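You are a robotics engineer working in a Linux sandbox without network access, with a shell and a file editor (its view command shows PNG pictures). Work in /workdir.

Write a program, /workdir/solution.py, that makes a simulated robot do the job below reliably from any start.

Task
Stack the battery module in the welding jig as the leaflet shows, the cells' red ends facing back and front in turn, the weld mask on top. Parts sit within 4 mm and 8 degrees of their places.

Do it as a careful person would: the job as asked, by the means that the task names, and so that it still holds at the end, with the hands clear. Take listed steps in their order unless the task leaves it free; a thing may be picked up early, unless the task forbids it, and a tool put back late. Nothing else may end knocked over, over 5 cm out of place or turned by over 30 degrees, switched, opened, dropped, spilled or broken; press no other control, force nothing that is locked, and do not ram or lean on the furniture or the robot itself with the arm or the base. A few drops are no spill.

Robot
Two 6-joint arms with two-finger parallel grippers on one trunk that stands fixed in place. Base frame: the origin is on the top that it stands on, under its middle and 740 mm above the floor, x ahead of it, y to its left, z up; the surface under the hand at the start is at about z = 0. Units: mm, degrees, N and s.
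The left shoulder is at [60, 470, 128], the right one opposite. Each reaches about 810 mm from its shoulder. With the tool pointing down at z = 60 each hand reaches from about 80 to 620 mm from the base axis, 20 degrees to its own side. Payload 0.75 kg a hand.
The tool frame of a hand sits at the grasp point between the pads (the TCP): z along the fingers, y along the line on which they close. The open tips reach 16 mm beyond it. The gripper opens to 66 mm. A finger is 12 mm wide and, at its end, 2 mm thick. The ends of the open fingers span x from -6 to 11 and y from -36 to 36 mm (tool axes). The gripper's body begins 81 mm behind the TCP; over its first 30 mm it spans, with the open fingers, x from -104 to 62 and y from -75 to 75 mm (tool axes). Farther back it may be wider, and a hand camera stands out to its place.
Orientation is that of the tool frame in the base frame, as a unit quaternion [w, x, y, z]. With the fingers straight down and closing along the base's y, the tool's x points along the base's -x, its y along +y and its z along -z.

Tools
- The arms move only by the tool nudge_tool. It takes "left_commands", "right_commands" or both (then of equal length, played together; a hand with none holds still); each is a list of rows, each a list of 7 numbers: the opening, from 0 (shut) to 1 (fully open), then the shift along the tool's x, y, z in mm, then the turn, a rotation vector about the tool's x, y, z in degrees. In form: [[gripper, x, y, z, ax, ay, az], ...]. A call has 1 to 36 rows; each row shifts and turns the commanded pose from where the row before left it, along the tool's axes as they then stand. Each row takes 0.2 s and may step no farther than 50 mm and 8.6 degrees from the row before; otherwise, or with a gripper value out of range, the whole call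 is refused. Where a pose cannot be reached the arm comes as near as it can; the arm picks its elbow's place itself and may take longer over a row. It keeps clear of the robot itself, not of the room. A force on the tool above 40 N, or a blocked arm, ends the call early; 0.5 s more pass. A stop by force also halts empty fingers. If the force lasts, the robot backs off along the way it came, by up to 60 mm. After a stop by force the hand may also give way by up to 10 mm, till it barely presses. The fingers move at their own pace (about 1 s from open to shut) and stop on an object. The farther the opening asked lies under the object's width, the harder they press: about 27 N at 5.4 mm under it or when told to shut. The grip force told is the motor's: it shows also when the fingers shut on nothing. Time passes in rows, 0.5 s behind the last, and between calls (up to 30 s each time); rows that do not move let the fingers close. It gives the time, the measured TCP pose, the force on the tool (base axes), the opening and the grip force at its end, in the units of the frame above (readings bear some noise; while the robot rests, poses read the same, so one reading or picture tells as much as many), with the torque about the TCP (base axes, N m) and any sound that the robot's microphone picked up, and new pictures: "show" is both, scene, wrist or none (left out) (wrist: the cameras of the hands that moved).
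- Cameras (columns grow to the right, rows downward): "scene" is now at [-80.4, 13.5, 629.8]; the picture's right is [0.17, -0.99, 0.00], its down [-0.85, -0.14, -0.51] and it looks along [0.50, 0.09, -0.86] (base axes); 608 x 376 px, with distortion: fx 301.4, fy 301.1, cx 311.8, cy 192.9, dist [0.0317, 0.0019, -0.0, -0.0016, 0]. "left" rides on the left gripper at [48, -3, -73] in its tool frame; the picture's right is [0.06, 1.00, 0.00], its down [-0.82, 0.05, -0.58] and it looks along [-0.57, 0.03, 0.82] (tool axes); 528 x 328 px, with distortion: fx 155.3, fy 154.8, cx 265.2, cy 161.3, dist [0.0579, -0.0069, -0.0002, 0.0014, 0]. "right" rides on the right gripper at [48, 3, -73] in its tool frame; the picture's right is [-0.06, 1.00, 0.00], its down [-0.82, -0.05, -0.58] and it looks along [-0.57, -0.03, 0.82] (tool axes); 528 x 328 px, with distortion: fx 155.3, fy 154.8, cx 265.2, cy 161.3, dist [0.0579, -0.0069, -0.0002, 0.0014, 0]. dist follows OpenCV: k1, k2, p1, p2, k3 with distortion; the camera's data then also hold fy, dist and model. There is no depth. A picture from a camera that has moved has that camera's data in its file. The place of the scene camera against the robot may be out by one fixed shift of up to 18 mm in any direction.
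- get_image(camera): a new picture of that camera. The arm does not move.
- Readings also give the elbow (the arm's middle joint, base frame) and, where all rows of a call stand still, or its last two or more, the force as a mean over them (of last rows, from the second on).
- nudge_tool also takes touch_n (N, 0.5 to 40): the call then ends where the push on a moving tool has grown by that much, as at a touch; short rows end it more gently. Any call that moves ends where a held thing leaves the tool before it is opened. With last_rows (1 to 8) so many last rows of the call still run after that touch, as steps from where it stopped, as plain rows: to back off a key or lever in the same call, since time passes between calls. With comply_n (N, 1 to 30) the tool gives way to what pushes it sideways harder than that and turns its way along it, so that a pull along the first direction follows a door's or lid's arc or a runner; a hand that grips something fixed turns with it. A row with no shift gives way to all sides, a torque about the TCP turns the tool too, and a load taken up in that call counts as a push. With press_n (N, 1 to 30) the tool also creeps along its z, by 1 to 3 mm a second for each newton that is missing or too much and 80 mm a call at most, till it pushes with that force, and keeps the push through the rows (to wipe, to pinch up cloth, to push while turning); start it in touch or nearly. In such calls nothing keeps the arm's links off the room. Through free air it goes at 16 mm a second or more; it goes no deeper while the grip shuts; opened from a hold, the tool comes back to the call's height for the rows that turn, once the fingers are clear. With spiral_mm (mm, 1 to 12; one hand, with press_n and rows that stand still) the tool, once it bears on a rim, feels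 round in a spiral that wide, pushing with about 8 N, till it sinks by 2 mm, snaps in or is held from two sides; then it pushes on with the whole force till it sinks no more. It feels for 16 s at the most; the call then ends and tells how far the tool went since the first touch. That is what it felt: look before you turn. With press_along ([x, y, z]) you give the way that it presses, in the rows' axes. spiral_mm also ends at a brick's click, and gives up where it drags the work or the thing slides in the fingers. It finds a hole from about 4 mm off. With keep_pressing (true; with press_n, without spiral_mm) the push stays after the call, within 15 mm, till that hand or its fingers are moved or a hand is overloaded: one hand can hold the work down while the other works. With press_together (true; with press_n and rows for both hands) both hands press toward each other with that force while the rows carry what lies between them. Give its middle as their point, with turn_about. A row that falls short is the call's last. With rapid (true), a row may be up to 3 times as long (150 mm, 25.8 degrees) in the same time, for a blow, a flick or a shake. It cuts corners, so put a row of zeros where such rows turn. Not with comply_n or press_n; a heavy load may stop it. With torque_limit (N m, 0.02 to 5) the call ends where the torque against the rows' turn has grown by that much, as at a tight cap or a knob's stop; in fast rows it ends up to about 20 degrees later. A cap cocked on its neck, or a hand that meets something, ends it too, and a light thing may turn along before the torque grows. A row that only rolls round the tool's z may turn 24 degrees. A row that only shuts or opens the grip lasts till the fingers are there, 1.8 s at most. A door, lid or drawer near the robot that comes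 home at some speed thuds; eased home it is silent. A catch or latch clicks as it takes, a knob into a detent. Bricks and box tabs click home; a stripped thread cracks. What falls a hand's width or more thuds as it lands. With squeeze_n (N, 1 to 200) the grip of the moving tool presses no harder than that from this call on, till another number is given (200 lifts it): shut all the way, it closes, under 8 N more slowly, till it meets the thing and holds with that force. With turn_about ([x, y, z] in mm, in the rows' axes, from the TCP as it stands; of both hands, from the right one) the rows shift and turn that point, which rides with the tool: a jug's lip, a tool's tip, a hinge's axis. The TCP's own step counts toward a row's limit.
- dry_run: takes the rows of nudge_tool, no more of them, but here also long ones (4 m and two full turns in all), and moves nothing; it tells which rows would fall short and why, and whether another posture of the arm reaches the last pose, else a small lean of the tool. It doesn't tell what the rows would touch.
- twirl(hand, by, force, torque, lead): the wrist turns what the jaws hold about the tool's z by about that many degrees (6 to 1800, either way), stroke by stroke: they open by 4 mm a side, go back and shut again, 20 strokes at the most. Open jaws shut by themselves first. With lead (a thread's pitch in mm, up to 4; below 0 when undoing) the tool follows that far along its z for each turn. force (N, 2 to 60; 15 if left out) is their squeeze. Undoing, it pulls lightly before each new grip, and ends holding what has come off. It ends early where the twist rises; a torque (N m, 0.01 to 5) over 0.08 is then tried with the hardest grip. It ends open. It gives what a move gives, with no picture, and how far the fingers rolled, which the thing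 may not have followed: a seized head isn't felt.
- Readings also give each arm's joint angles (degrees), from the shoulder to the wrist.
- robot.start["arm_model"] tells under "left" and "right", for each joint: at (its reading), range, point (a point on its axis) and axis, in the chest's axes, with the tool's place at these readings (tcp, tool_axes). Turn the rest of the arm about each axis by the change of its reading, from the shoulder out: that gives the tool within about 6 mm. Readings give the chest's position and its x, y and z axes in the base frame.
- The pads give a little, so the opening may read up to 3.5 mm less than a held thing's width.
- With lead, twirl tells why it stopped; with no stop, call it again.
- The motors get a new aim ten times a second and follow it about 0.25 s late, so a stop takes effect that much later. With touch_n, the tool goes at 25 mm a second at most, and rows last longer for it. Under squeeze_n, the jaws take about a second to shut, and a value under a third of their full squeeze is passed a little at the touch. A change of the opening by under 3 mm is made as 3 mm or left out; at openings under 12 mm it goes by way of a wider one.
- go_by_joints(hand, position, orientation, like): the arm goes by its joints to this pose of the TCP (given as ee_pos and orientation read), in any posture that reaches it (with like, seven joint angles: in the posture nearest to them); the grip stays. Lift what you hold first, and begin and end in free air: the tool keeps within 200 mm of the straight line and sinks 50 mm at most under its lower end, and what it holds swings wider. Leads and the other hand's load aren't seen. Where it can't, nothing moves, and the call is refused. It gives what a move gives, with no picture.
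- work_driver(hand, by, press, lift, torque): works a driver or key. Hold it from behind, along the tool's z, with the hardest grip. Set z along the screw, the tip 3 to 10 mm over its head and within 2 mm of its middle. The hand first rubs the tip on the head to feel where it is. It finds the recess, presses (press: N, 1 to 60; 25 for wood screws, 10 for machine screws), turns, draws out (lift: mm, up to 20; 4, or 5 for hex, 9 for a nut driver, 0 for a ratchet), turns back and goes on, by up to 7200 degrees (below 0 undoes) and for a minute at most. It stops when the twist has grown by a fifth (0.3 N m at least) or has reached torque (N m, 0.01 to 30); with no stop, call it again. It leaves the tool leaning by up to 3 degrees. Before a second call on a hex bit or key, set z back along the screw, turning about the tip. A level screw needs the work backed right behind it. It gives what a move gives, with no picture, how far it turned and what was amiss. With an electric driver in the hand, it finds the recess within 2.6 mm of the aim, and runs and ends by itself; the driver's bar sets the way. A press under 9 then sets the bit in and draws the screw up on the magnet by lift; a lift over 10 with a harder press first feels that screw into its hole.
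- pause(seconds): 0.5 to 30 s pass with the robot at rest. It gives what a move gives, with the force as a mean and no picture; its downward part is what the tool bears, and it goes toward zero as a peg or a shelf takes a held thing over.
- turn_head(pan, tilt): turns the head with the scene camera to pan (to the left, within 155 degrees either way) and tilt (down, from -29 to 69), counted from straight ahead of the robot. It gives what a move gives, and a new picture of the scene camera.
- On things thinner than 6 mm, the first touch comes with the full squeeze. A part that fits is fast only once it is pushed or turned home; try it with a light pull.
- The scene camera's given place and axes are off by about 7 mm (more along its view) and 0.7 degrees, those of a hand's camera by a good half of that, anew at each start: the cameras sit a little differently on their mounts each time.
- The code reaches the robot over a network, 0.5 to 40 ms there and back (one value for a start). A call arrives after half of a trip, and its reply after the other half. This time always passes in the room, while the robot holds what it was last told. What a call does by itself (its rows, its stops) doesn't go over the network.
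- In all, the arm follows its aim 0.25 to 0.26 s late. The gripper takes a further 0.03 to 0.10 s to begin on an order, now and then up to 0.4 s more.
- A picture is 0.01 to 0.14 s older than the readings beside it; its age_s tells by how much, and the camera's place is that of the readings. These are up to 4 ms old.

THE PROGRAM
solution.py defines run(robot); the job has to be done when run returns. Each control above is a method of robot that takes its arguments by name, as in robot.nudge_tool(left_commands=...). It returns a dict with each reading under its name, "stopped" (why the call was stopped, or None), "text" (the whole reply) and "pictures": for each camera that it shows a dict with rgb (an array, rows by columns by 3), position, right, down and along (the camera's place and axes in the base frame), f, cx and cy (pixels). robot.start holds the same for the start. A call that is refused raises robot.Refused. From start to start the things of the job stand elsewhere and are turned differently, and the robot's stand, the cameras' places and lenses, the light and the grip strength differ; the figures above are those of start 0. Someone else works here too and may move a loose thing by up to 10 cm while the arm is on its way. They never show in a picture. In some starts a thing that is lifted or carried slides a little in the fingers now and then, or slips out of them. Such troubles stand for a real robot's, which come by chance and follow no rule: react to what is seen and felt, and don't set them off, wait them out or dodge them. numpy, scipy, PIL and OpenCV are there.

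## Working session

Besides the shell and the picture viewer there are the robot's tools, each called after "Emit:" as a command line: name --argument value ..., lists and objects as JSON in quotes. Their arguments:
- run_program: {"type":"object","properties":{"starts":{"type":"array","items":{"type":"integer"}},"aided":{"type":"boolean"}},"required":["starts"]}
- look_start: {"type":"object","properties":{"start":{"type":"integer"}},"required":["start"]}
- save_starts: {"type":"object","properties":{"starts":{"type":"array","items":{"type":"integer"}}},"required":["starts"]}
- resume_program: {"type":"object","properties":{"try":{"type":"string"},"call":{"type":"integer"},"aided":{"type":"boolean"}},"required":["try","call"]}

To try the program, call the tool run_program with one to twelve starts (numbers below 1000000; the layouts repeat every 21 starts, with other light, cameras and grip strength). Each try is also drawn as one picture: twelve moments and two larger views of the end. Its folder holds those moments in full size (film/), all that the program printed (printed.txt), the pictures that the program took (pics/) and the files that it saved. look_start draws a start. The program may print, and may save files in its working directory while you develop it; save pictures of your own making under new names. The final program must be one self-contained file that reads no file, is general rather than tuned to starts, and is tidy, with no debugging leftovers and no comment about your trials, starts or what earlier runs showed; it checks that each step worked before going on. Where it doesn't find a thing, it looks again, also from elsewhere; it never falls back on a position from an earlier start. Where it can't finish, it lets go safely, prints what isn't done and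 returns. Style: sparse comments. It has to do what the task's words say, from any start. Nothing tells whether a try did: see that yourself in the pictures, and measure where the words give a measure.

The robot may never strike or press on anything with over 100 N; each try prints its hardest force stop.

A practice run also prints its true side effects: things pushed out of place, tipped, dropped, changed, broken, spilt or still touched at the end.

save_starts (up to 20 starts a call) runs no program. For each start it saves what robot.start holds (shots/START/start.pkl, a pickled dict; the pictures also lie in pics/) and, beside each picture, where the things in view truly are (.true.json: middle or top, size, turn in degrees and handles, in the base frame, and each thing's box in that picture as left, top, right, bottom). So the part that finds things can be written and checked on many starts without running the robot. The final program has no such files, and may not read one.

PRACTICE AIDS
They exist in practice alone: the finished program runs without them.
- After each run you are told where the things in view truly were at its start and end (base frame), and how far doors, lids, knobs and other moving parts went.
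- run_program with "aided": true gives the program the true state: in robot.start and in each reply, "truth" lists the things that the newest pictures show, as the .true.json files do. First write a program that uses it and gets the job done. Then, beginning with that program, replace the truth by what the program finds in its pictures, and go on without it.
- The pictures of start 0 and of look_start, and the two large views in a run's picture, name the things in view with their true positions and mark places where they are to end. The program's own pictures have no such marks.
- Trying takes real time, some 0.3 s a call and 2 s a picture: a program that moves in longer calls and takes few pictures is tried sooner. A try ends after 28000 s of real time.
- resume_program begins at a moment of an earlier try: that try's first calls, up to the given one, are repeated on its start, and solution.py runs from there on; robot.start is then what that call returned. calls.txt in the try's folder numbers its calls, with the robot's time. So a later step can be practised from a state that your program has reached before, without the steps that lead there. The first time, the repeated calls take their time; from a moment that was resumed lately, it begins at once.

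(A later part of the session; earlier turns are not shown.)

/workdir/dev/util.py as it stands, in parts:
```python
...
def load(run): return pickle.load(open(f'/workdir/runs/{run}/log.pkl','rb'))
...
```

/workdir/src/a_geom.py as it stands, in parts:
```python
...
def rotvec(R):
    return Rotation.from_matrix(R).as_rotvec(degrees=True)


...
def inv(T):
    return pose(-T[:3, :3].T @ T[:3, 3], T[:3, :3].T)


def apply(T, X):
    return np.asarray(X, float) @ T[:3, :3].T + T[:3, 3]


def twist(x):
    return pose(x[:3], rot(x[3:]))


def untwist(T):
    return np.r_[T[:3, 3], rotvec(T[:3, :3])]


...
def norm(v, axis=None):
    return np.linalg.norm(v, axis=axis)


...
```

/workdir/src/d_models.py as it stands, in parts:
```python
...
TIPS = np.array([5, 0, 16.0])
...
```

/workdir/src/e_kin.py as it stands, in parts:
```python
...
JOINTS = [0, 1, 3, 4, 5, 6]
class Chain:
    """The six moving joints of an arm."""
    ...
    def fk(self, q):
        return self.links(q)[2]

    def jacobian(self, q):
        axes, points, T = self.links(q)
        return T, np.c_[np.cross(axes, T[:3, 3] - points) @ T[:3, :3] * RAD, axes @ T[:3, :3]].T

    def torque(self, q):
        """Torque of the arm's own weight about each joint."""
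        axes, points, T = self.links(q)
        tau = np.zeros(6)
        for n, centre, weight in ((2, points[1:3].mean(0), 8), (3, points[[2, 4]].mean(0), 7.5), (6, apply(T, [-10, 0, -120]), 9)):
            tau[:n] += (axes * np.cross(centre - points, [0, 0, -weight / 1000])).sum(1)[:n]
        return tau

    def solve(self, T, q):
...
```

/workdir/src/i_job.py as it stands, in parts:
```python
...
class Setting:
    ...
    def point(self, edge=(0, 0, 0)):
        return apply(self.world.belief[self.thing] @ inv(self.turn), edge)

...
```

```bash
cd /workdir; cat dev/n.sh dev/sum.sh; W=170 bash dev/n.sh 023_start43 655 800 'try' | head -90
```

```text
# n.sh run from to [exclude-regex]
awk -v a=${2:-0} -v b=${3:-99999} '$1+0>=a && $1+0<=b && $1 ~ /^[0-9]+$/' /workdir/runs/$1/notes.txt | grep -vE "${4:- try |  fit }" | sed -E 's/  +/ /g; s/\[ /[/g; s/ \]/]/g' | cut -c1-${W:-130}
# sum.sh prefix : troubles per run
for d in /workdir/runs/$1*; do echo "== $(basename $d) first carry at $(grep -m1 ' carry ' $d/notes.txt | cut -d' ' -f1), carries $(grep -c ' carry ' $d/notes.txt), re-entries $(grep ' entry ' $d/notes.txt | awk '$4>0' | wc -l), seats $(grep -c ' seat ' $d/notes.txt)"
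grep -E "TROUBLE|shifted|Error|placed .* False" $d/notes.txt | sed -E 's/  +/ /g; s/\[ /[/g; s/ \]/]/g; s/TROUBLE/T/' | cut -c1-${W:-75} | awk '{printf "%s | ",$0} END{print ""}'; done
655 carry carrier right 6.72 [0. 0. 120.6 0. 0. 0.] lean 10.00 10.20 0.00
663 fit 249 carrier 0.73 243 [0.8 -0.3 -0. -0.1 0. -0.2] chi 0.60
665 fit 250 carrier 0.73 189 [0.1 -0.1 0.1 -0.1 -0.1 0.1] chi 0.51
669 grip miss [-0.3 0.8 0.8 0.1 0. 0.3]
670 STOPPED stopped in row 2 (right hand): the force on the tool passed its limit at 40 N (the readings are from after the stop); the commanded pose is now the measured o
670 TROUBLE the right arm stopped: stopped in row 2 (right hand): the force on the tool passed its limit at 40 N (the readings are from after the stop); the commanded pos
683 carry carrier right 5.94 [0. 0. 120.6 0. 0. 0.] lean 0.00 10.20 0.00
686 fit 251 carrier 0.73 250 [-0.2 0.2 -0.1 0. -0. 0.1] chi 0.35
688 fit 252 carrier 0.74 191 [0.4 -0. 0. -0.1 -0. 0.1] chi 0.89
693 grip miss [-0.4 0.1 -0.6 -0.3 -0.1 -0.2]
694 width 9.90
696 fit 253 carrier held 0.64 144 [0.1 0.8 -1.3 5.7 -0.6 0.2] chi 3.87
696 depth 7.30 6.79
703 STOPPED stopped in row 19 (right hand): the force on the tool passed its limit at 40 N (the readings are from after the stop); the commanded pose is now the measured 
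703 TROUBLE the right arm stopped: stopped in row 19 (right hand): the force on the tool passed its limit at 40 N (the readings are from after the stop); the commanded po
717 shifted carrier 0.37 0.68 [1.5 0. 1.5 0.2 -5.4 -0.2]
717 fit 254 carrier held 0.69 153 [-0. -0. -0. 0. -0.1 0.] chi 0.26
718 sink 4 [4.1 2.2 0. 0.1 -0.6 0.2]
720 fit 255 carrier held 0.67 156 [-0.1 -0.1 -0. -0.1 -0.1 -0.2] chi 0.99
720 seat -0.16 0.28 [1. -0.3 0.2 0.1 0.3 0.2]
724 fit 256 carrier 0.75 191 [-0.5 0.4 0.3 -0.2 -0.1 -0.3] chi 0.90
724 placed carrier True [-0.5 0.4 0.1 -0.1 -0. -0.3]
724 carry carrier right 9.12 [0. 0. 120.6 0. 0. 0.] lean 10.00 10.20 0.00
774 fit 257 carrier 0.62 237 [0.2 1.6 -0.1 0.1 0. -0.] chi 0.92
776 fit 258 carrier 0.61 203 [-0. -0.1 -0.1 0.1 0. 0.1] chi 0.81
778 grip miss [-0.1 -0.8 0.6 -0. -0.1 -0.1]
779 width 9.90
781 fit 259 carrier held 0.53 140 [0.2 0.9 -1.5 5.6 -0.5 0.] chi 3.74
781 depth 6.43 7.27
788 STOPPED stopped in row 19 (right hand): the force on the tool passed its limit at 40 N (the readings are from after the stop); the commanded pose is now the measured 
788 TROUBLE the right arm stopped: stopped in row 19 (right hand): the force on the tool passed its limit at 40 N (the readings are from after the stop); the commanded po
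800 shifted carrier 0.25 0.53 [-1.7 -0. 2.9 0.1 4.9 -0.2]
800 fit 260 carrier held 0.53 153 [0. -0. -0. -0. 0.1 0.] chi 0.12
```

```bash
cd /workdir; cat dev/sf.py; cat dev/core.py; cat dev/hook.py
```

```text
from core import *
a=sys.argv[1:];k=dict(x.split('=') for x in a if '=' in x)
showfits(a[0],[int(x) for x in a[1:] if '=' not in x],**{n:eval(v) for n,v in k.items()})
import sys,pickle,json,time,glob
sys.path.insert(0,'/workdir/dev')
for f in sorted(glob.glob('/workdir/src/*.py')): exec(compile(open(f).read(),f,'exec'))
exec(open("/workdir/dev/hook.py").read())
from util import load,pics,montage,zoom,start,plot
np.set_printoptions(precision=2,suppress=True,linewidth=200)
exec(open('/workdir/dev/tools.py').read())
import pickle, time, traceback, os
np.set_printoptions(precision=1, suppress=True, linewidth=200)
CALLS, NOTES, FITS, ARMS = [], [], [], []
def note(*a):
    s = f'{len(CALLS)} ' + ' '.join(f'{x:.2f}' if isinstance(x, (float, np.floating)) else str(x) for x in a)
    NOTES.append(s)
def note_fit(view, thing, fit):
    d = untwist(inv(fit.guess) @ fit.T)
    r = dict(call=view.call, cam=getattr(view.source, 'hand', 'scene'), kind=thing.kind, held=bool(thing.holder), score=fit.score, seen=fit.seen, T=fit.T, guess=fit.guess,
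             prior=fit.prior, cov=fit.cov, C=view.T.copy(), width=view.width, mount=view.mount, others=[(next(k for k, v in SHAPES.items() if v is s), T) for s, T in fit.others],
             hidden=np.packbits(view.hidden))
    if hasattr(fit, 'edges'): r.update(uv=fit.edges.uv.astype('float32'), offset=fit.offset.astype('float32'))
    FITS.append(r)
    note('  fit', len(FITS) - 1, thing.kind, 'held' if thing.holder else '', fit.score, int(fit.seen), d, 'chi', float(np.sqrt(d @ np.linalg.solve(fit.prior, d))))
def note_arm(arm):
    ARMS.append(dict(call=len(CALLS), hand=arm.hand, q=arm.q.copy(), command=np.array(arm.command), side=arm.side.copy(), band=arm.band.copy(), tool=arm.tool()))
import io
class Saver(pickle.Pickler):
    def persistent_id(self, o):
        if isinstance(o, type) and globals().get(o.__name__) is o: return ('cls', o.__name__)
        if isinstance(o, Shape): return ('shape', next(k for k, v in SHAPES.items() if v is o))
        if isinstance(o, Grip): return ('grip', next((k, v.grips.index(o)) for k, v in SHAPES.items() if o in v.grips))
        if isinstance(o, Recorder) or type(o).__name__ == 'Fake': return ('robot', 0)
def checkpoint(job):
    f = io.BytesIO(); Saver(f).dump(job); STATES[len(CALLS)] = f.getvalue(); note('checkpoint', len(job.todo))
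def restore(data, robot):
    class Loader(pickle.Unpickler):
        def persistent_load(self, p): return globals()[p[1]] if p[0] == 'cls' else SHAPES[p[1]] if p[0] == 'shape' else SHAPES[p[1][0]].grips[p[1][1]] if p[0] == 'grip' else robot
    return Loader(io.BytesIO(data)).load()
STATES = {}
class Recorder:
    def __init__(self, robot):
        self.inner, self.start, self.Refused = robot, robot.start, robot.Refused
    def __getattr__(self, name):
        f = getattr(self.inner, name)
        def call(**k):
            r = f(**k)
            d = {a: b for a, b in r.items() if a not in ('pictures',)}
            d['pictures'] = {c: {a: b for a, b in p.items() if a != 'rgb'} for c, p in r.get('pictures', {}).items()}
            CALLS.append((name, k, d))
            if r.get('stopped'): note('STOPPED', r['stopped'])
            return r
        return call
def dev_run(robot, main):
    t = time.time(); c = time.process_time()
    try:
        main(Recorder(robot))
    except Exception:
        note(traceback.format_exc()); print(traceback.format_exc()[-120:])
    print('calls', len(CALLS), 'wall', int(time.time() - t), 'cpu', int(time.process_time() - c))
    open('notes.txt', 'w').write('\n'.join(NOTES) + '\n')
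    start = dict(robot.start); start['pictures'] = {c: {a: b for a, b in p.items() if a != 'rgb'} for c, p in start.get('pictures', {}).items()}
    pickle.dump(dict(calls=CALLS, fits=FITS, arms=ARMS, start=start, states=STATES), open('log.pkl', 'wb'))
```

```bash
cd /workdir/dev; python sf.py 023_start43 251 253 254 260 s=2 cols=2; ls ../runs/023_start43 ../runs/023_start43/film; sed -n '700,705p' ../runs/023_start43/calls.txt | cut -c1-200
```

```text
../runs/023_start43:
calls.txt
film
film.png
log.pkl
notes.txt
pics
printed.txt
solution.py

../runs/023_start43/film:
00_0s.png
01_34s.png
02_92s.png
03_150s.png
04_209s.png
05_290s.png
06_445s.png
07_614s.png
08_755s.png
09_885s.png
10_1097s.png
11_1260s.png
700 1018.1 s dry_run
701 1018.1 s dry_run
702 1018.2 s dry_run
703 1022.9 s nudge_tool
704 1024.0 s nudge_tool
705 1024.8 s dry_run
```

View /workdir/pics/a.png

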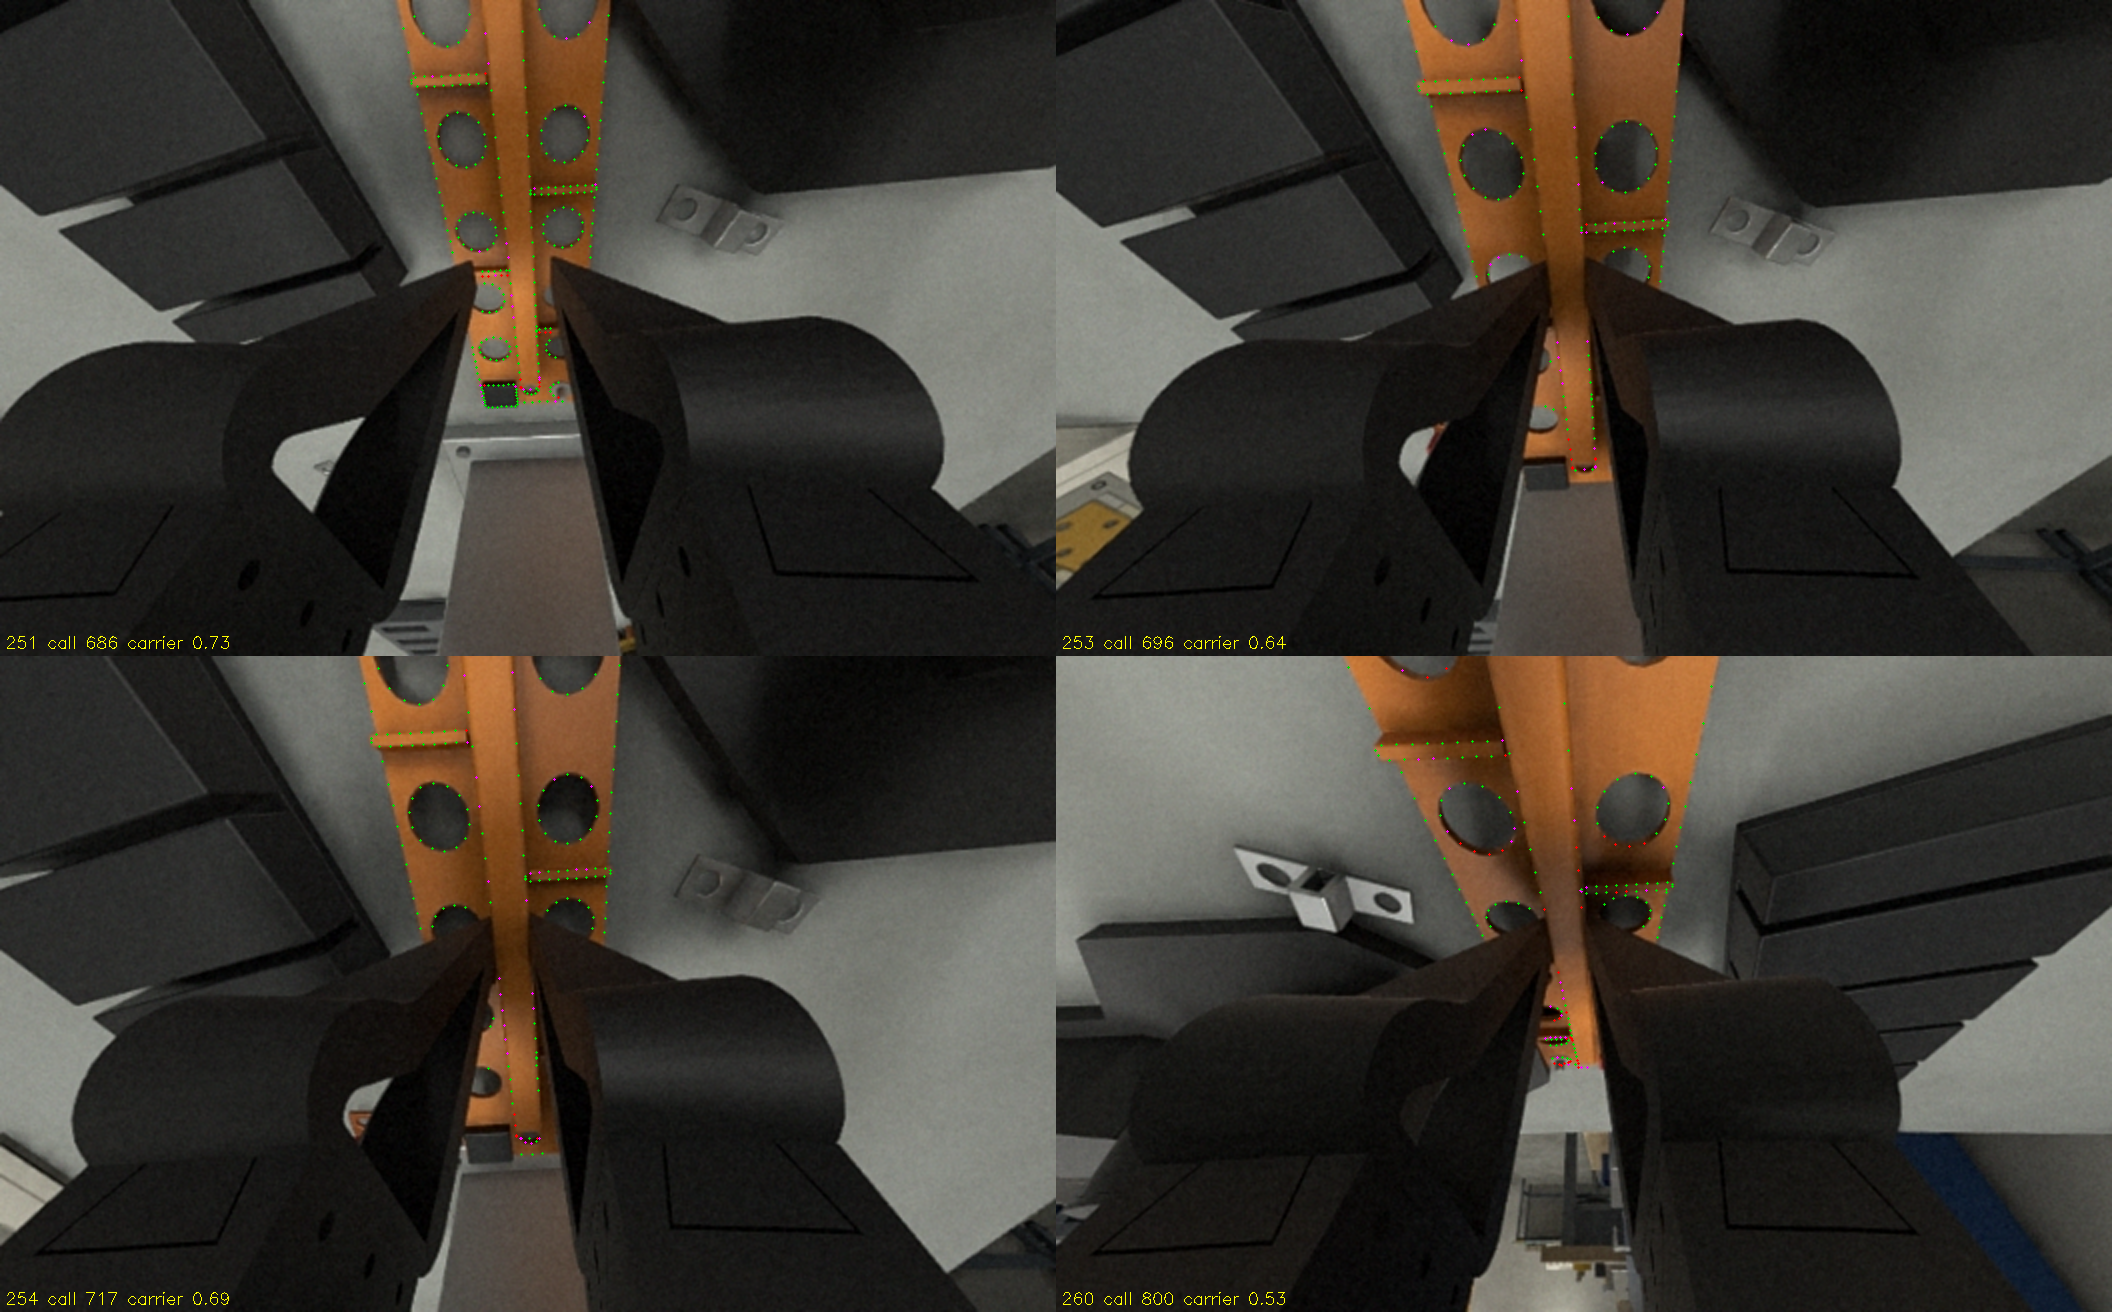

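```bash
cd /workdir/dev; cat > t_stop.py <<'E'
from core import *
run=sys.argv[1]
L=pickle.load(open(f'/workdir/runs/{run}/log.pkl','rb'))
for i,(name,k,d) in enumerate(L['calls']):
    if d.get('stopped'):
        h='left' if 'left_commands' in k else 'right'
        print(i+1,h,len(k[h+'_commands']),d['stopped'][:75],'pos',np.array(d[h+'_ee_pos']),'F',np.array(d[h+'_contact_force']),'M',np.array(d[h+'_moment']),'q',np.array(d[h+'_joint angles']))
        if len(sys.argv)>2: print(d['text'][:700]); print(np.array(k[h+'_commands']))
E
python t_stop.py 023_start43; python - <<'E'
import sys; sys.path.insert(0,'/workdir/dev')
from core import *
L=pickle.load(open(f'/workdir/runs/023_start43/log.pkl','rb'))
n,k,d=L['calls'][702]
print(d['text'][:900]); print(np.array(k['right_commands']))
for a in L['arms']:
    if a['call'] in (695,696,703,704): print(a['call'],a['q'],a['command'],untwist(a['tool'])[:3],a['tool'][:3,:3].round(2).tolist())
E
for r in ../runs/023_*; do echo $r; python t_stop.py $(basename $r) | cut -c1-260; done 2>&1 | grep -v start43 | head -40
```

```text
670 right 2 stopped in row 2 (right hand): the force on the tool passed its limit at 40 pos [ 190.1 -358.8   19.1] F [ 0.1 -0.3  2.8] M [0.02 0.   0.12] q [ 47.6 -12.8   0.  149.4  -7.7  51.7 -28.4]
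703 right 19 stopped in row 19 (right hand): the force on the tool passed its limit at 4 pos [218.6 -90.2 179.3] F [1.1 1.5 2.2] M [-0.16  0.02  0.02] q [ 68.3  19.2   0.   74.1  -2.1  99.1 -12.2]
788 right 19 stopped in row 19 (right hand): the force on the tool passed its limit at 4 pos [219.3 -95.4 186.2] F [2.5 5.5 1.4] M [-0.06  0.05 -0.02] q [ 69.1  25.3   0.   65.3  -4.8 111.5 167.8]
913 right 19 stopped in row 19 (right hand): the force on the tool passed its limit at 4 pos [218.6 -90.1 178.5] F [-0.3  0.6 -1.2] M [ 0.02 -0.03  0.01] q [ 68.1  18.    0.   75.9  -1.7  96.8 -12.1]
1045 right 4 stopped in row 4 (right hand): the force on the tool passed its limit at 63 pos [ 191.2 -354.5   44.8] F [-0.3 -0.4 -1.8] M [ 0.08 -0.04  0.03] q [ 53.1 -11.    0.  142.8 -11.5  64.4 -22.8]
time: 1022.9
left_ee_pos: [322.8, 475.0, 317.3]
left_orientation: [0.087, -0.017, 0.996, -0.015]
left_contact_force: [-0.1, -0.8, 0.2]
left_moment: [0.0, 0.0, -0.01]
left_gripper_width: 65.7
left_grasp_force: 0.1
left_joint angles: [-2.6, -22.4, 0.0, 95.7, 2.0, 96.7, -0.3]
left_elbow: [1.1, 467.2, 427.9]
right_ee_pos: [218.6, -90.2, 179.3]
right_orientation: [-0.086, -0.642, 0.759, -0.066]
right_contact_force: [1.1, 1.5, 2.2]
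right_moment: [-0.16, 0.02, 0.02]
right_gripper_width: 10.2
right_grasp_force: 33.1
right_joint angles: [68.3, 19.2, 0.0, 74.1, -2.1, 99.1, -12.2]
right_elbow: [117.0, -326.0, 392.0]
right joints allow a turn about the tool's z of: [180.0, -160.0]
chest position: [0.1, 0.2, 128.0]
chest axes: [[1.0, 0.0001, 0.0], [-0.0001, 1.0, 0.0], [0.0, 0.0, 1.0]]
head pan, tilt: [-0.1, 58.0]
stops so far: 2, the hardest at 40 N
stopped in row 19 (right hand): the force on the to
[[  0.    -2.19  -1.77  -8.22  -0.01  -0.01  -0.03]
 [  0.    -3.88  -3.06 -18.16  -0.03  -0.02  -0.06]
 [  0.    -3.66  -2.64 -28.6   -0.04  -0.02  -0.45]
 [  0.    -0.93  -0.2  -28.92  -0.03  -0.02  -0.1 ]
 [  0.     1.66   2.16 -28.82  -0.02  -0.01  -0.1 ]
 [  0.     4.1    4.39 -28.32  -0.02  -0.    -0.1 ]
 [  0.   -18.31  -5.42 -11.48  -1.2    1.44  -0.03]
 [  0.   -25.99  -7.76  -9.31  -0.12   0.71  -0.07]
 [  0.   -27.66  -5.04  -6.93  -0.21   0.6   -0.07]
 [  0.   -28.49  -2.64  -4.58  -0.15   0.61  -0.07]
 [  0.   -28.88  -0.16  -2.33  -0.09   0.61  -0.07]
 [  0.   -28.88   2.35  -0.21  -0.03   0.61  -0.06]
 [  0.   -28.52   4.81   1.77   0.03   0.61  -0.06]
 [  0.   -27.84   7.17   3.6    0.08   0.6   -0.05]
 [  0.   -26.89   9.4    5.28   0.13   0.58  -0.05]
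 [  0.   -25.72  11.49   6.82   0.18   0.56  -0.05]
 [  0.   -18.39   9.87   6.01   0.16   0.41  -0.03]
 [  0.   -10.65   6.41   3.95   0.11   0.24  -0.02]
 [  0.    -3.49   2.22   1.37   0.04   0.08  -0.01]]
695 [ 39.21 -26.63 150.71   0.63  55.52 -42.69] [ 39.01 -26.39 149.98   1.15  55.7  -42.81] [ 193.58 -359.53   57.6 ] [[-0.01, -1.0, 0.01], [-1.0, 0.01, 0.01], [-0.01, -0.01, -1.0]]
696 [ 39.21 -26.69 150.73   0.63  55.51 -42.65] [ 39.01 -26.39 149.98   1.15  55.7  -42.81] [ 193.57 -359.53   57.7 ] [[-0.01, -1.0, 0.01], [-1.0, 0.01, 0.01], [-0.01, -0.01, -1.0]]
703 [ 68.32  19.13  74.24  -2.08  98.99 -12.22] [ 71.45  18.82  71.42  -0.41  96.02 -11.3 ] [219.29 -86.72 180.99] [[-0.04, -1.0, -0.03], [-0.98, 0.04, -0.21], [0.21, 0.02, -0.98]]
704 [ 68.31  19.14  74.25  -2.08  98.97 -12.23] [ 68.32  19.13  74.24  -2.08  98.99 -12.22] [219.39 -86.72 180.89] [[-0.04, -1.0, -0.03], [-0.98, 0.04, -0.21], [0.21, 0.02, -0.98]]
../runs/023_start30
../runs/023_start31
554 right 36 stopped in row 8 (right hand): the held thing left the tool; the commanded  pos [151.6 -30.7 179.9] F [ 0.   1.2 -1.7] M [0.06 0.01 0.01] q [79.3 18.2  0.  74.7 -2.3 87.5 29.1]
../runs/023_start32
../runs/023_start33
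1432 left 23 stopped in row 4 (left hand): the held thing left the tool; the commanded p pos [205.4 447.1  86.7] F [ 0.8 -0.1 -0.4] M [-0.08 -0.1   0.  ] q [ 10.7 -17.8   0.  139.8  -1.3  79.2  76.1]
../runs/023_start34
../runs/023_start35
../runs/023_start36
../runs/023_start37
../runs/023_start38
../runs/023_start39
../runs/023_start40
670 right 2 stopped in row 2 (right hand): the force on the tool passed its limit at 40 pos [ 190.1 -358.8   19.1] F [ 0.1 -0.3  2.8] M [0.02 0.   0.12] q [ 47.6 -12.8   0.  149.4  -7.7  51.7 -28.4]
703 right 19 stopped in row 19 (right hand): the force on the tool passed its limit at 4 pos [218.6 -90.2 179.3] F [1.1 1.5 2.2] M [-0.16  0.02  0.02] q [ 68.3  19.2   0.   74.1  -2.1  99.1 -12.2]
788 right 19 stopped in row 19 (right hand): the force on the tool passed its limit at 4 pos [219.3 -95.4 186.2] F [2.5 5.5 1.4] M [-0.06  0.05 -0.02] q [ 69.1  25.3   0.   65.3  -4.8 111.5 167.8]
913 right 19 stopped in row 19 (right hand): the force on the tool passed its limit at 4 pos [218.6 -90.1 178.5] F [-0.3  0.6 -1.2] M [ 0.02 -0.03  0.01] q [ 68.1  18.    0.   75.9  -1.7  96.8 -12.1]
1045 right 4 stopped in row 4 (right hand): the force on the tool passed its limit at 63 pos [ 191.2 -354.5   44.8] F [-0.3 -0.4 -1.8] M [ 0.08 -0.04  0.03] q [ 53.1 -11.    0.  142.8 -11.5  64.4 -22.8]
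```

```bash
cd /workdir/dev; cat > t_arr.py <<'E'
from core import *
out=[]
for run in sys.argv[1:]:
    L=pickle.load(open(f'/workdir/runs/{run}/log.pkl','rb'))
    ch={h:Chain(L['start']['arm_model'][h],np.array(L['start']['chest position'],float)) for h in('left','right')}
    last={}
    for a in L['arms']:
        c=ch[a['hand']];T=c.fk(a['q']);G=c.fk(a['command']-a['side']*a['band'])
        p=last.get(a['hand']);last[a['hand']]=a
        if p is None: continue
        d=norm(c.fk(p['q'])[:3,3]-T[:3,3])
        if d>120 and len(L['calls'][a['call']-1][1][a['hand']+'_commands'])<36:
            out.append([int(run[-2:]),a['call'],d,*(T[:3,3]-G[:3,3]),norm(rotvec(T[:3,:3]@G[:3,:3].T)),*G[:3,3],p['q'][2],a['q'][2]])
out=np.array(out)
print(len(out),np.percentile(out[:,3:7],[0,1,10,50,90,99,100],axis=0))
print(out[np.argsort(out[:,5])[:20]].round(1))
E
python t_arr.py $(cd ../runs; ls -d 023_*); grep -m3 offsets ../runs/023_start43/notes.txt
```

```text
1082 [[ -6.6  -27.47 -19.69   0.15]
 [ -5.42  -6.21 -17.54   0.33]
 [ -3.38  -3.24 -11.18   0.7 ]
 [ -0.11   0.14  -2.43   1.47]
 [  3.58   3.43   2.75   2.08]
 [  6.98   5.78   5.82   2.93]
 [ 20.37  11.93   6.89   7.75]]
[[  31.   829.   577.2   -4.3   -3.   -19.7    3.4  559.9  480.3  150.7  127.    51.4]
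 [  31.   613.   579.9   -2.9   -3.8  -19.6    3.2  559.9  480.2  150.7  126.5   50.8]
 [  33.  1490.   493.2   -1.     2.   -19.6    2.2  488.4   48.5  144.3   94.6   44.6]
 [  31.   969.   578.2   -4.4   -3.   -19.2    3.1  559.9  480.3  150.7  127.5   51.5]
 [  43.   913.   301.8   19.9  -25.6  -18.6    7.7  198.7  -64.5  197.1  151.4   75.9]
 [  31.   682.   575.8   -4.1   -5.4  -18.5    3.   559.9  480.2  150.7  127.5   51.2]
 [  33.  1678.   491.7   -2.1    0.8  -18.4    2.2  488.4   48.3  144.3   95.6   44.4]
 [  43.   703.   300.    19.6  -27.5  -18.     7.3  199.   -62.7  197.3  150.7   74.2]
 [  31.   900.   581.7   -1.    -7.   -17.9    2.9  559.9  480.3  150.7  126.6   50.3]
 [  31.   893.   561.2    5.5    3.9  -17.7    2.2  104.7  -27.8  153.6   94.1   56.1]
 [  36.   440.   531.3    0.1   -5.6  -17.6    2.1  119.7   -0.5  165.6   95.1   70.8]
 [  33.  1771.   490.7   -1.5    1.3  -17.5    2.1  488.4   48.3  144.3   95.1   44.3]
 [  37.    43.   548.4   -0.1    3.1  -17.5    2.1  383.7  -18.5   79.9   95.4   28.8]
 [  30.   767.   531.    -0.1   -6.5  -17.2    3.3  145.5   27.5  193.2  133.1   85.8]
 [  31.   753.   577.9   -2.2   -4.3  -16.9    3.1  559.9  480.3  150.7  127.8   50. ]
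 [  31.  1029.   557.2   -0.7   -4.2  -16.9    2.4  559.9  480.3  150.7  116.4   49.8]
 [  33.  1583.   489.6   -2.7    1.   -16.9    2.   488.4   48.4  144.3   95.1   44.7]
 [  31.   959.   561.2    7.     3.1  -16.8    2.1  104.7  -27.8  153.6   94.6   55.4]
 [  31.    41.   488.7   -3.4    5.   -16.6    2.   438.6   57.2   77.7   94.4   59.6]
 [  37.   961.   403.7   -3.7    2.5  -16.3    2.3  660.1 -563.7  113.8   95.6   75.9]]
13 offsets left 4 [ 0.7 -0.2 -0.   0.  -0.3 -1. ] [193.4 -80.5  -0.   -0.    0.   -0.3]
24 offsets right 5 [ 0.9  0.3 -0.8 -0.9  0.4 -6.3] [197.2 -79.8  -0.1   0.    0.    0. ]
```

```bash
cd /workdir; sed -n 1,62p src/e_kin.py; cat > dev/t_sag.py <<'E'
from core import *
for run in sys.argv[1:]:
    L=pickle.load(open(f'/workdir/runs/{run}/log.pkl','rb'))
    for h in ('left','right'):
        c=Chain(L['start']['arm_model'][h],np.array(L['start']['chest position'],float))
        A=[a for a in L['arms'] if a['hand']==h]
        q0=np.array(L['start'][h+'_joint angles'])[JOINTS]
        real=c.fk(q0);X=[];Y=[];S=[]
        for a in A:
            n,k,d=L['calls'][a['call']-1]
            for r in k[h+'_commands']: real=real@twist(np.array(r[1:]))
            if d['stopped'] or any('out of reach' in key for key in d): break
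            qc=c.solve(real,a['q'])
            if qc is None: continue
            X.append(c.torque(a['q']));Y.append(a['q']-qc);S.append(a['side'])
        X,Y,S=map(np.array,(X,Y,S))
        print(run,h,len(X),'mean',Y.mean(0),'sd',Y.std(0),'last',Y[-5:].mean(0))
        res=[]
        for j in range(6):
            M=np.c_[np.ones(len(X)),X[:,j],S[:,j]];p=np.linalg.lstsq(M,Y[:,j],rcond=None)[0]
            res.append([*p,(Y[:,j]-M@p).std()])
        print('   ',*np.array(res).T)
E
cd dev; python t_sag.py 023_start30 023_start32 023_start34 023_start36
```

```text
# ---------------------------------------------------------------- kinematics and estimation

JOINTS = [0, 1, 3, 4, 5, 6]


class Chain:
    """The six moving joints of an arm."""

    def __init__(self, model, chest):
        self.zero = np.array(model['at'], float)[JOINTS]
        self.point = np.array(model['point'], float)[JOINTS] + chest
        self.axis = np.array(model['axis'], float)[JOINTS]
        self.axis /= norm(self.axis, 1)[:, None]
        self.low, self.high = np.array(model['range'], float)[JOINTS].T + [[3], [-3]]
        self.tool = pose(np.array(model['tcp']) + chest, rigid(np.array(model['tool_axes']).T))
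        self.wrist = apply(inv(self.tool), self.point[4])
        self.span = .992 * (norm(self.point[2] - self.point[1]) + norm(self.point[4] - self.point[2]))

    def links(self, q):
        R, t, axes, points = np.eye(3), np.zeros(3), [], []
        for a, p, d in zip(self.axis, self.point, q - self.zero):
            axes.append(R @ a)
            points.append(R @ p + t)
            turn = rot(a * d)
            t, R = t + R @ (p - turn @ p), R @ turn
        return np.array(axes), np.array(points), pose(t, R) @ self.tool

    def fk(self, q):
        return self.links(q)[2]

    def jacobian(self, q):
        axes, points, T = self.links(q)
        return T, np.c_[np.cross(axes, T[:3, 3] - points) @ T[:3, :3] * RAD, axes @ T[:3, :3]].T

    def torque(self, q):
        """Torque of the arm's own weight about each joint."""
        axes, points, T = self.links(q)
        tau = np.zeros(6)
        for n, centre, weight in ((2, points[1:3].mean(0), 8), (3, points[[2, 4]].mean(0), 7.5), (6, apply(T, [-10, 0, -120]), 9)):
            tau[:n] += (axes * np.cross(centre - points, [0, 0, -weight / 1000])).sum(1)[:n]
        return tau

    def solve(self, T, q):
        scale = np.array([1, 1, 1, 3, 3, 3.0])
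        for _ in range(25):
            here, J = self.jacobian(q)
            miss = untwist(inv(here) @ T) * scale
            if np.abs(miss).max() < 2e-3:
                return q
            J = J * scale[:, None]
            step = np.linalg.solve(J.T @ J + .01 * np.eye(6), J.T @ miss)
            q = q + step * min(1, 25 / np.abs(step).max())

    def ik(self, T, near=None):
        """Joints for the pose T, elbow up and not stretched out, or None."""
        wrist = apply(T, self.wrist) - self.point[1]
        if norm(wrist) > self.span:
            return None
        if near is None:
            near = np.array([self.zero[0], 5, 70, 0, 95, 0.0])
023_start30 left 373 mean [ 0.27  0.76 -0.24 -0.71  0.01  0.21] sd [0.31 0.81 0.53 0.48 0.39 0.3 ] last [ 0.38  1.25  0.12 -0.74 -0.11  0.24]
    [ 0.29 -0.28 -1.13 -0.7  -0.04  0.19] [ 0.    0.21  0.27 -0.46  0.49  3.3 ] [-0.23 -0.66 -0.29 -0.08 -0.09 -0.19] [0.22 0.42 0.46 0.47 0.37 0.24]
023_start30 right 411 mean [ 0.    0.82 -0.06 -0.84 -0.02  0.09] sd [0.36 0.69 0.57 0.42 0.38 0.29] last [ 0.06  1.43  0.36 -0.77 -0.41  0.02]
    [ 0.01  0.22 -1.79 -0.72 -0.05  0.09] [  0.     0.13   0.51  -1.4   -0.48 -12.8 ] [-0.28 -0.58 -0.37 -0.09 -0.11 -0.16] [0.25 0.39 0.4  0.4  0.36 0.24]
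023_start32 left 357 mean [ 0.    0.38  0.31 -0.05 -0.21 -0.35] sd [0.33 0.81 0.54 0.64 0.37 0.39] last [-0.07  0.31  0.57  0.05 -0.42 -0.87]
    [ 0.05 -0.24 -0.69 -0.02 -0.3  -0.35] [ 0.    0.13  0.3  -0.12  0.86 -4.07] [-0.24 -0.74 -0.37 -0.24 -0.09 -0.21] [0.25 0.38 0.4  0.6  0.34 0.34]
023_start32 right 532 mean [ 0.23  0.36 -0.57  0.13  0.34 -0.16] sd [0.34 0.69 0.71 0.57 0.4  0.36] last [ 0.29  0.42  0.3   0.18  0.05 -0.32]
    [ 0.22 -0.53  1.89  0.16  0.32 -0.15] [ 0.    0.17 -0.63 -0.45 -0.71 -3.71] [-0.17 -0.65 -0.37 -0.2  -0.1  -0.15] [0.3  0.3  0.61 0.54 0.39 0.33]
023_start34 left 494 mean [ 0.21  0.78 -0.65 -0.09  0.36  0.08] sd [0.35 0.85 0.83 0.44 0.51 0.34] last [ 0.59  1.62 -0.46 -0.21  0.04  0.19]
    [ 0.22 -0.38 -1.17 -0.08  0.34  0.07] [ 0.    0.23  0.17 -1.49 -1.51  6.36] [-0.25 -0.67 -0.39 -0.11 -0.08 -0.18] [0.26 0.54 0.74 0.42 0.49 0.29]
023_start34 right 388 mean [ 0.1   0.12 -0.25 -0.05  0.04  0.17] sd [0.34 0.77 0.87 0.62 0.46 0.42] last [ 0.06  0.73  0.08 -0.09 -0.2   0.32]
    [ 0.11 -0.98  2.01 -0.02 -0.03  0.18] [ 0.    0.2  -0.59 -0.84  0.62 -8.94] [-0.13 -0.74 -0.38 -0.09 -0.08 -0.17] [0.32 0.4  0.77 0.6  0.45 0.38]
023_start36 left 327 mean [ 0.02  0.18  0.21  0.08  0.06 -0.21] sd [0.42 0.84 0.58 0.52 0.4  0.4 ] last [ 0.06  0.55 -0.26  0.18  0.4  -0.38]
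    [ 0.04 -0.95 -0.29  0.1   0.02 -0.21] [0.   0.21 0.17 1.82 0.48 4.67] [-0.27 -0.75 -0.43 -0.09 -0.12 -0.21] [0.34 0.36 0.41 0.49 0.38 0.34]
023_start36 right 547 mean [-0.12  0.13  0.05  0.04 -0.08 -0.3 ] sd [0.34 0.67 0.57 0.57 0.35 0.4 ] last [-0.77  0.44  0.32  0.22 -0.16 -0.54]
    [-0.13  0.23 -0.38  0.05 -0.12 -0.31] [ 0.    0.03  0.15  0.21  0.4  -8.58] [-0.24 -0.66 -0.39 -0.12 -0.09 -0.13] [0.25 0.33 0.43 0.55 0.33 0.38]
```

```bash
cd /workdir; cat > dev/t_sag2.py <<'E'
from core import *
R=[]
for run in sys.argv[1:]:
    L=pickle.load(open(f'/workdir/runs/{run}/log.pkl','rb'))
    for h in ('left','right'):
        c=Chain(L['start']['arm_model'][h],np.array(L['start']['chest position'],float))
        A=[a for a in L['arms'] if a['hand']==h]
        q0=np.array(L['start'][h+'_joint angles'])[JOINTS]
        real=c.fk(q0);p=None;H=[]
        for a in A:
            n,k,d=L['calls'][a['call']-1]
            for r in k[h+'_commands']: real=real@twist(np.array(r[1:]))
            if d['stopped'] or any('out of reach' in key for key in d): break
            qc=c.solve(real,a['q'])
            if qc is None: continue
            y=a['q']-qc+a['side']*a['band']
            T=c.fk(a['q'])
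            if p is not None and norm(c.fk(p[0])[:3,3]-T[:3,3])>120 and len(k[h+'_commands'])<36:
                G=c.fk(a['command']-a['side']*a['band'])
                def err(b): return T[:3,3]-c.fk(a['q']-y+b)[:3,3]
                if H:
                    Y=np.array([x[1] for x in H]);Tq=np.array([x[2] for x in H]);m=Y.sum(0)/(len(Y)+1)
                    t=c.torque(a['q']);dt=Tq-Tq.mean(0)
                    K=((dt*(Y-Y.mean(0))).sum(0)+np.array([0,.17,0,0,0,0])*10)/((dt*dt).sum(0)+10)
                    R.append([*(T[:3,3]-G[:3,3]),*err(p[1]),*err(m),*err(m+K*(t-Tq.mean(0))),*err(0)])
                H.append((a['q'],y,c.torque(a['q'])))
            p=(a['q'],y)
R=np.array(R);print(len(R));print(np.percentile(R,[0,1,10,50,90,99,100],axis=0).round(0))
E
cd dev; python t_sag2.py $(cd ../runs; ls -d 023_*)
```

```text
812
[[ -7.  -8. -20. -11. -19. -22.  -7. -10. -16.  -7. -10. -12.  -9.  -9. -20.]
 [ -6.  -6. -17.  -8.  -8. -16.  -5.  -7. -14.  -5.  -7.  -7.  -6.  -5. -17.]
 [ -3.  -3. -11.  -5.  -4.  -8.  -4.  -3.  -7.  -3.  -3.  -4.  -3.  -3.  -9.]
 [ -0.   0.  -2.  -0.   0.   0.  -1.   0.  -1.  -0.   0.  -0.  -0.   0.  -2.]
 [  4.   4.   3.   3.   4.   6.   2.   3.   3.   2.   3.   4.   2.   3.   2.]
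 [  6.   6.   6.   7.   9.   9.   5.   6.   5.   5.   5.   7.   5.   5.   4.]
 [  8.  12.   7.  15.  17.  12.   8.   7.   8.   7.   7.  11.   8.   7.   6.]]
```

```bash
cd /workdir; cat > dev/t_sag3.py <<'E'
from core import *
R=[];Z=[]
for run in sys.argv[1:]:
    L=pickle.load(open(f'/workdir/runs/{run}/log.pkl','rb'))
    for h in ('left','right'):
        c=Chain(L['start']['arm_model'][h],np.array(L['start']['chest position'],float))
        A=[a for a in L['arms'] if a['hand']==h];p=None
        for a in A:
            n,k,d=L['calls'][a['call']-1]
            ok=not(d['stopped'] or any('out of reach' in key for key in d))
            T=c.fk(a['q']);aim=a['command']-a['side']*a['band']
            if ok and p is not None and norm(c.fk(p['q'])[:3,3]-T[:3,3])>120 and len(k[h+'_commands'])<36 and len(L['calls'][p['call']-1][1][h+'_commands'])<36:
                dt=c.torque(a['q'])-c.torque(p['q']);J=c.jacobian(a['q'])[1];Jz=(T[:3,:3]@J[:3])[2]
                r=lambda q:norm(c.fk(q)[:2,3]-c.point[1][:2])
                R.append([(T[:3,3]-c.fk(aim)[:3,3])[2],*(Jz*dt)[[1,2,4]],r(a['q'])-r(p['q']),int(run[-2:])+.5*(h=='left'),d[h+'_grasp_force']>5])
            p=a
R=np.array(R);print(len(R))
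for cols in ([1],[1,2],[1,2,3],[4]):
    M=R[:,cols];k=np.linalg.lstsq(M,R[:,0],rcond=None)[0];print(cols,k.tolist(),np.percentile(R[:,0]-M@k,[0,1,10,50,90,99,100]))
for g in np.unique(R[:,5]):
    r=R[R[:,5]==g];M=r[:,[1]];k=np.linalg.lstsq(M,r[:,0],rcond=None)[0];print(g,k,(r[:,0]-M@k).std().round(1),end=' | ')
E
cd dev; python t_sag3.py $(cd ../runs; ls -d 023_*)
```

```text
1072
[1] [0.18186688273257795] [-18.33 -10.72  -6.99  -2.57   1.46   4.4    8.6 ]
[1, 2] [0.18018956510673267, 0.15073706219152336] [-18.06 -10.78  -6.88  -2.55   1.49   4.36   8.85]
[1, 2, 3] [0.1771893257258706, 0.12413576686726202, 6.705143036037225] [-16.41 -10.71  -6.21  -1.94   2.23   5.92  14.79]
[4] [-0.021052166338889795] [-18.14 -13.4   -8.2   -3.55   1.03   3.86   5.42]
30.0 [0.16] 3.5 | 30.5 [0.19] 2.4 | 31.0 [0.17] 3.5 | 31.5 [0.24] 3.7 | 32.0 [0.16] 3.1 | 32.5 [0.17] 3.1 | 33.0 [0.17] 3.1 | 33.5 [0.23] 3.5 | 34.0 [0.16] 3.5 | 34.5 [0.17] 3.1 | 35.0 [0.18] 2.8 | 35.5 [0.17] 2.9 | 36.0 [0.21] 3.2 | 36.5 [0.15] 3.3 | 37.0 [0.15] 2.7 | 37.5 [0.16] 3.7 | 38.0 [0.18] 3.1 | 38.5 [0.19] 2.6 | 39.0 [0.16] 2.5 | 39.5 [0.16] 2.5 | 40.0 [0.18] 3.5 | 40.5 [0.18] 2.6 | 43.0 [0.16] 1.9 | 43.5 [0.12] 3.5 | 
```

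```bash
cd /workdir; cat > dev/t_sw.py <<'E'
from core import *
kind=sys.argv[1]
for run in sys.argv[2:]:
    L=pickle.load(open(f'/workdir/runs/{run}/log.pkl','rb'))
    last=-99
    for i,f in enumerate(L['fits']):
        if f['kind']==kind and f['held']:
            new=not(L['fits'][i-1]['held'] or L['fits'][i-2]['held'] and L['fits'][i-1]['kind']=='jig')
            T=f['mount']@f['T'];G=inv(T)
            ang=lambda G:np.degrees(np.arctan2(G[1,2],-G[2,2]))
            if new:
                G0=inv(f['mount']@f['guess'])
                print(f"\n{run[-2:]} {f['call']} tips",apply(G0,TIPS).round(0),f'lean {ang(G0):.1f} ->',end=' ');a0=ang(G0)
            print(f'{ang(G)-a0:.1f}',end=' ')
E
cd dev; python t_sw.py carrier $(cd ../runs; ls -d 023_* 017_*); echo; python t_sw.py mask $(cd ../runs; ls -d 023_* 017_*)
```

```text
22 552 tips [-0. 14.  5.] lean -0.2 -> -4.0 -4.2 -4.0 -3.8 -4.4 -3.9 -3.7 -4.4 
22 596 tips [ 0. 13.  4.] lean 0.0 -> -3.4 -3.7 -3.2 -3.5 -3.4 -3.8 -3.9 
25 537 tips [ 0. 15.  5.] lean 0.2 -> -0.0 -0.1 -0.2 -0.3 -0.3 
26 563 tips [-0. 14.  5.] lean -0.1 -> -2.1 -1.2 -1.5 
26 602 tips [-0. 14.  6.] lean 9.5 -> -4.8 -5.2 -5.6 -6.9 -7.0 
27 488 tips [  0. -15.   5.] lean -0.1 -> 6.8 14.5 14.4 14.6 14.8 
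28 618 tips [ -0. -14.   6.] lean 10.0 -> -3.9 -4.4 -4.0 
28 636 tips [ -0. -15.   7.] lean 10.1 -> -0.8 -1.3 -1.5 -1.4 -1.5 -1.3 
29 656 tips [  0. -14.   5.] lean 10.4 -> 0.2 0.6 0.7 0.7 0.5 
42 631 tips [  0. -14.   6.] lean 9.9 -> -3.9 -4.3 -4.0 
42 650 tips [  0. -14.   6.] lean 10.2 -> -0.5 -1.1 -1.2 -1.4 -1.4 
44 582 tips [ 0. 14.  4.] lean -0.2 -> 0.1 0.0 0.1 0.0 0.1 
30 766 tips [-0. 14.  7.] lean 20.0 -> 5.6 19.9 20.0 25.9 26.7 
30 810 tips [ -0. -14.   5.] lean 0.1 -> 4.2 4.9 5.5 5.8 5.5 5.3 
32 794 tips [-0. 14.  6.] lean 0.4 -> -0.0 -0.1 -0.2 -0.3 -0.4 
33 629 tips [-0. 14.  5.] lean 0.0 -> 0.6 5.0 5.4 5.6 5.4 
34 629 tips [  0. -15.   6.] lean 9.8 -> 0.1 1.5 1.8 1.6 1.5 
35 696 tips [-0. 15.  6.] lean -0.0 -> 0.2 0.2 0.2 0.2 0.5 
36 754 tips [-0. 13.  5.] lean -0.2 -> 0.0 -0.1 -0.2 -0.3 -0.1 
37 515 tips [ 0. 13.  6.] lean 9.9 -> -0.0 0.0 0.0 -0.1 0.1 
38 628 tips [-0. 14.  4.] lean -0.6 -> -0.3 -0.3 -0.4 -0.5 -0.6 
39 764 tips [ 0. 14.  5.] lean 0.1 -> 5.5 11.2 11.1 11.1 11.1 
40 654 tips [ -0. -14.   5.] lean -0.1 -> 0.4 0.4 0.4 0.5 0.9 
43 696 tips [ 0. 14.  6.] lean 0.4 -> -5.7 -11.1 -11.0 
43 781 tips [-0. 15.  5.] lean -10.0 -> -5.6 -10.5 -10.4 
43 850 tips [  0. -15.   7.] lean -19.7 -> -4.9 -15.5 -6.6 -6.8 
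43 906 tips [ 0. 13.  5.] lean 0.4 -> -3.5 6.3 6.5 
43 968 tips [-0. 14.  8.] lean -20.0 -> -5.1 -12.5 -11.8 -11.8 

25 811 tips [  0. -11.  25.] lean 0.3 -> 7.7 12.9 12.9 13.1 13.6 
26 875 tips [-0. -2. 26.] lean -0.2 -> 0.2 -6.5 -6.3 -6.3 -6.2 
27 747 tips [-0. 12. 25.] lean 0.4 -> -0.1 -0.1 -0.1 0.1 0.2 
28 1073 tips [  0. -13.  25.] lean -0.4 -> 0.2 0.1 0.2 0.5 0.4 
29 1194 tips [-0.  1. 25.] lean 0.3 -> 0.3 0.4 0.5 0.6 1.0 
30 1189 tips [-0.  0. 25.] lean -0.2 -> -0.3 -0.3 -0.2 -0.2 -0.1 
32 1112 tips [-0.  0. 27.] lean 10.2 -> -0.0 0.0 0.1 -0.1 0.1 0.1 0.1 
34 989 tips [-0.  1. 26.] lean 0.4 -> -0.0 0.0 -0.0 0.0 0.0 0.1 
35 1053 tips [-0.  0. 26.] lean 10.1 -> -7.5 -8.1 -8.5 -8.6 -8.5 
36 1171 tips [ 0. 13. 26.] lean 10.0 -> -0.1 -0.2 -0.2 -0.4 -0.3 -0.2 
37 1147 tips [ 0. -0. 26.] lean 0.0 -> 0.2 0.2 0.2 0.3 0.4 0.2 
38 1069 tips [-0.  0. 27.] lean -10.2 -> -0.1 -0.0 0.0 0.0 -0.2 
39 1173 tips [-0.  0. 25.] lean 0.2 -> -0.2 -0.7 -0.8 -1.0 -1.3 -1.3 
40 1009 tips [-0.  0. 27.] lean 9.8 -> -8.4 -19.1 -19.8 
40 1083 tips [ 0. -1. 26.] lean -10.2 -> -9.2 -12.0 -12.0 -12.0 -12.4 
```

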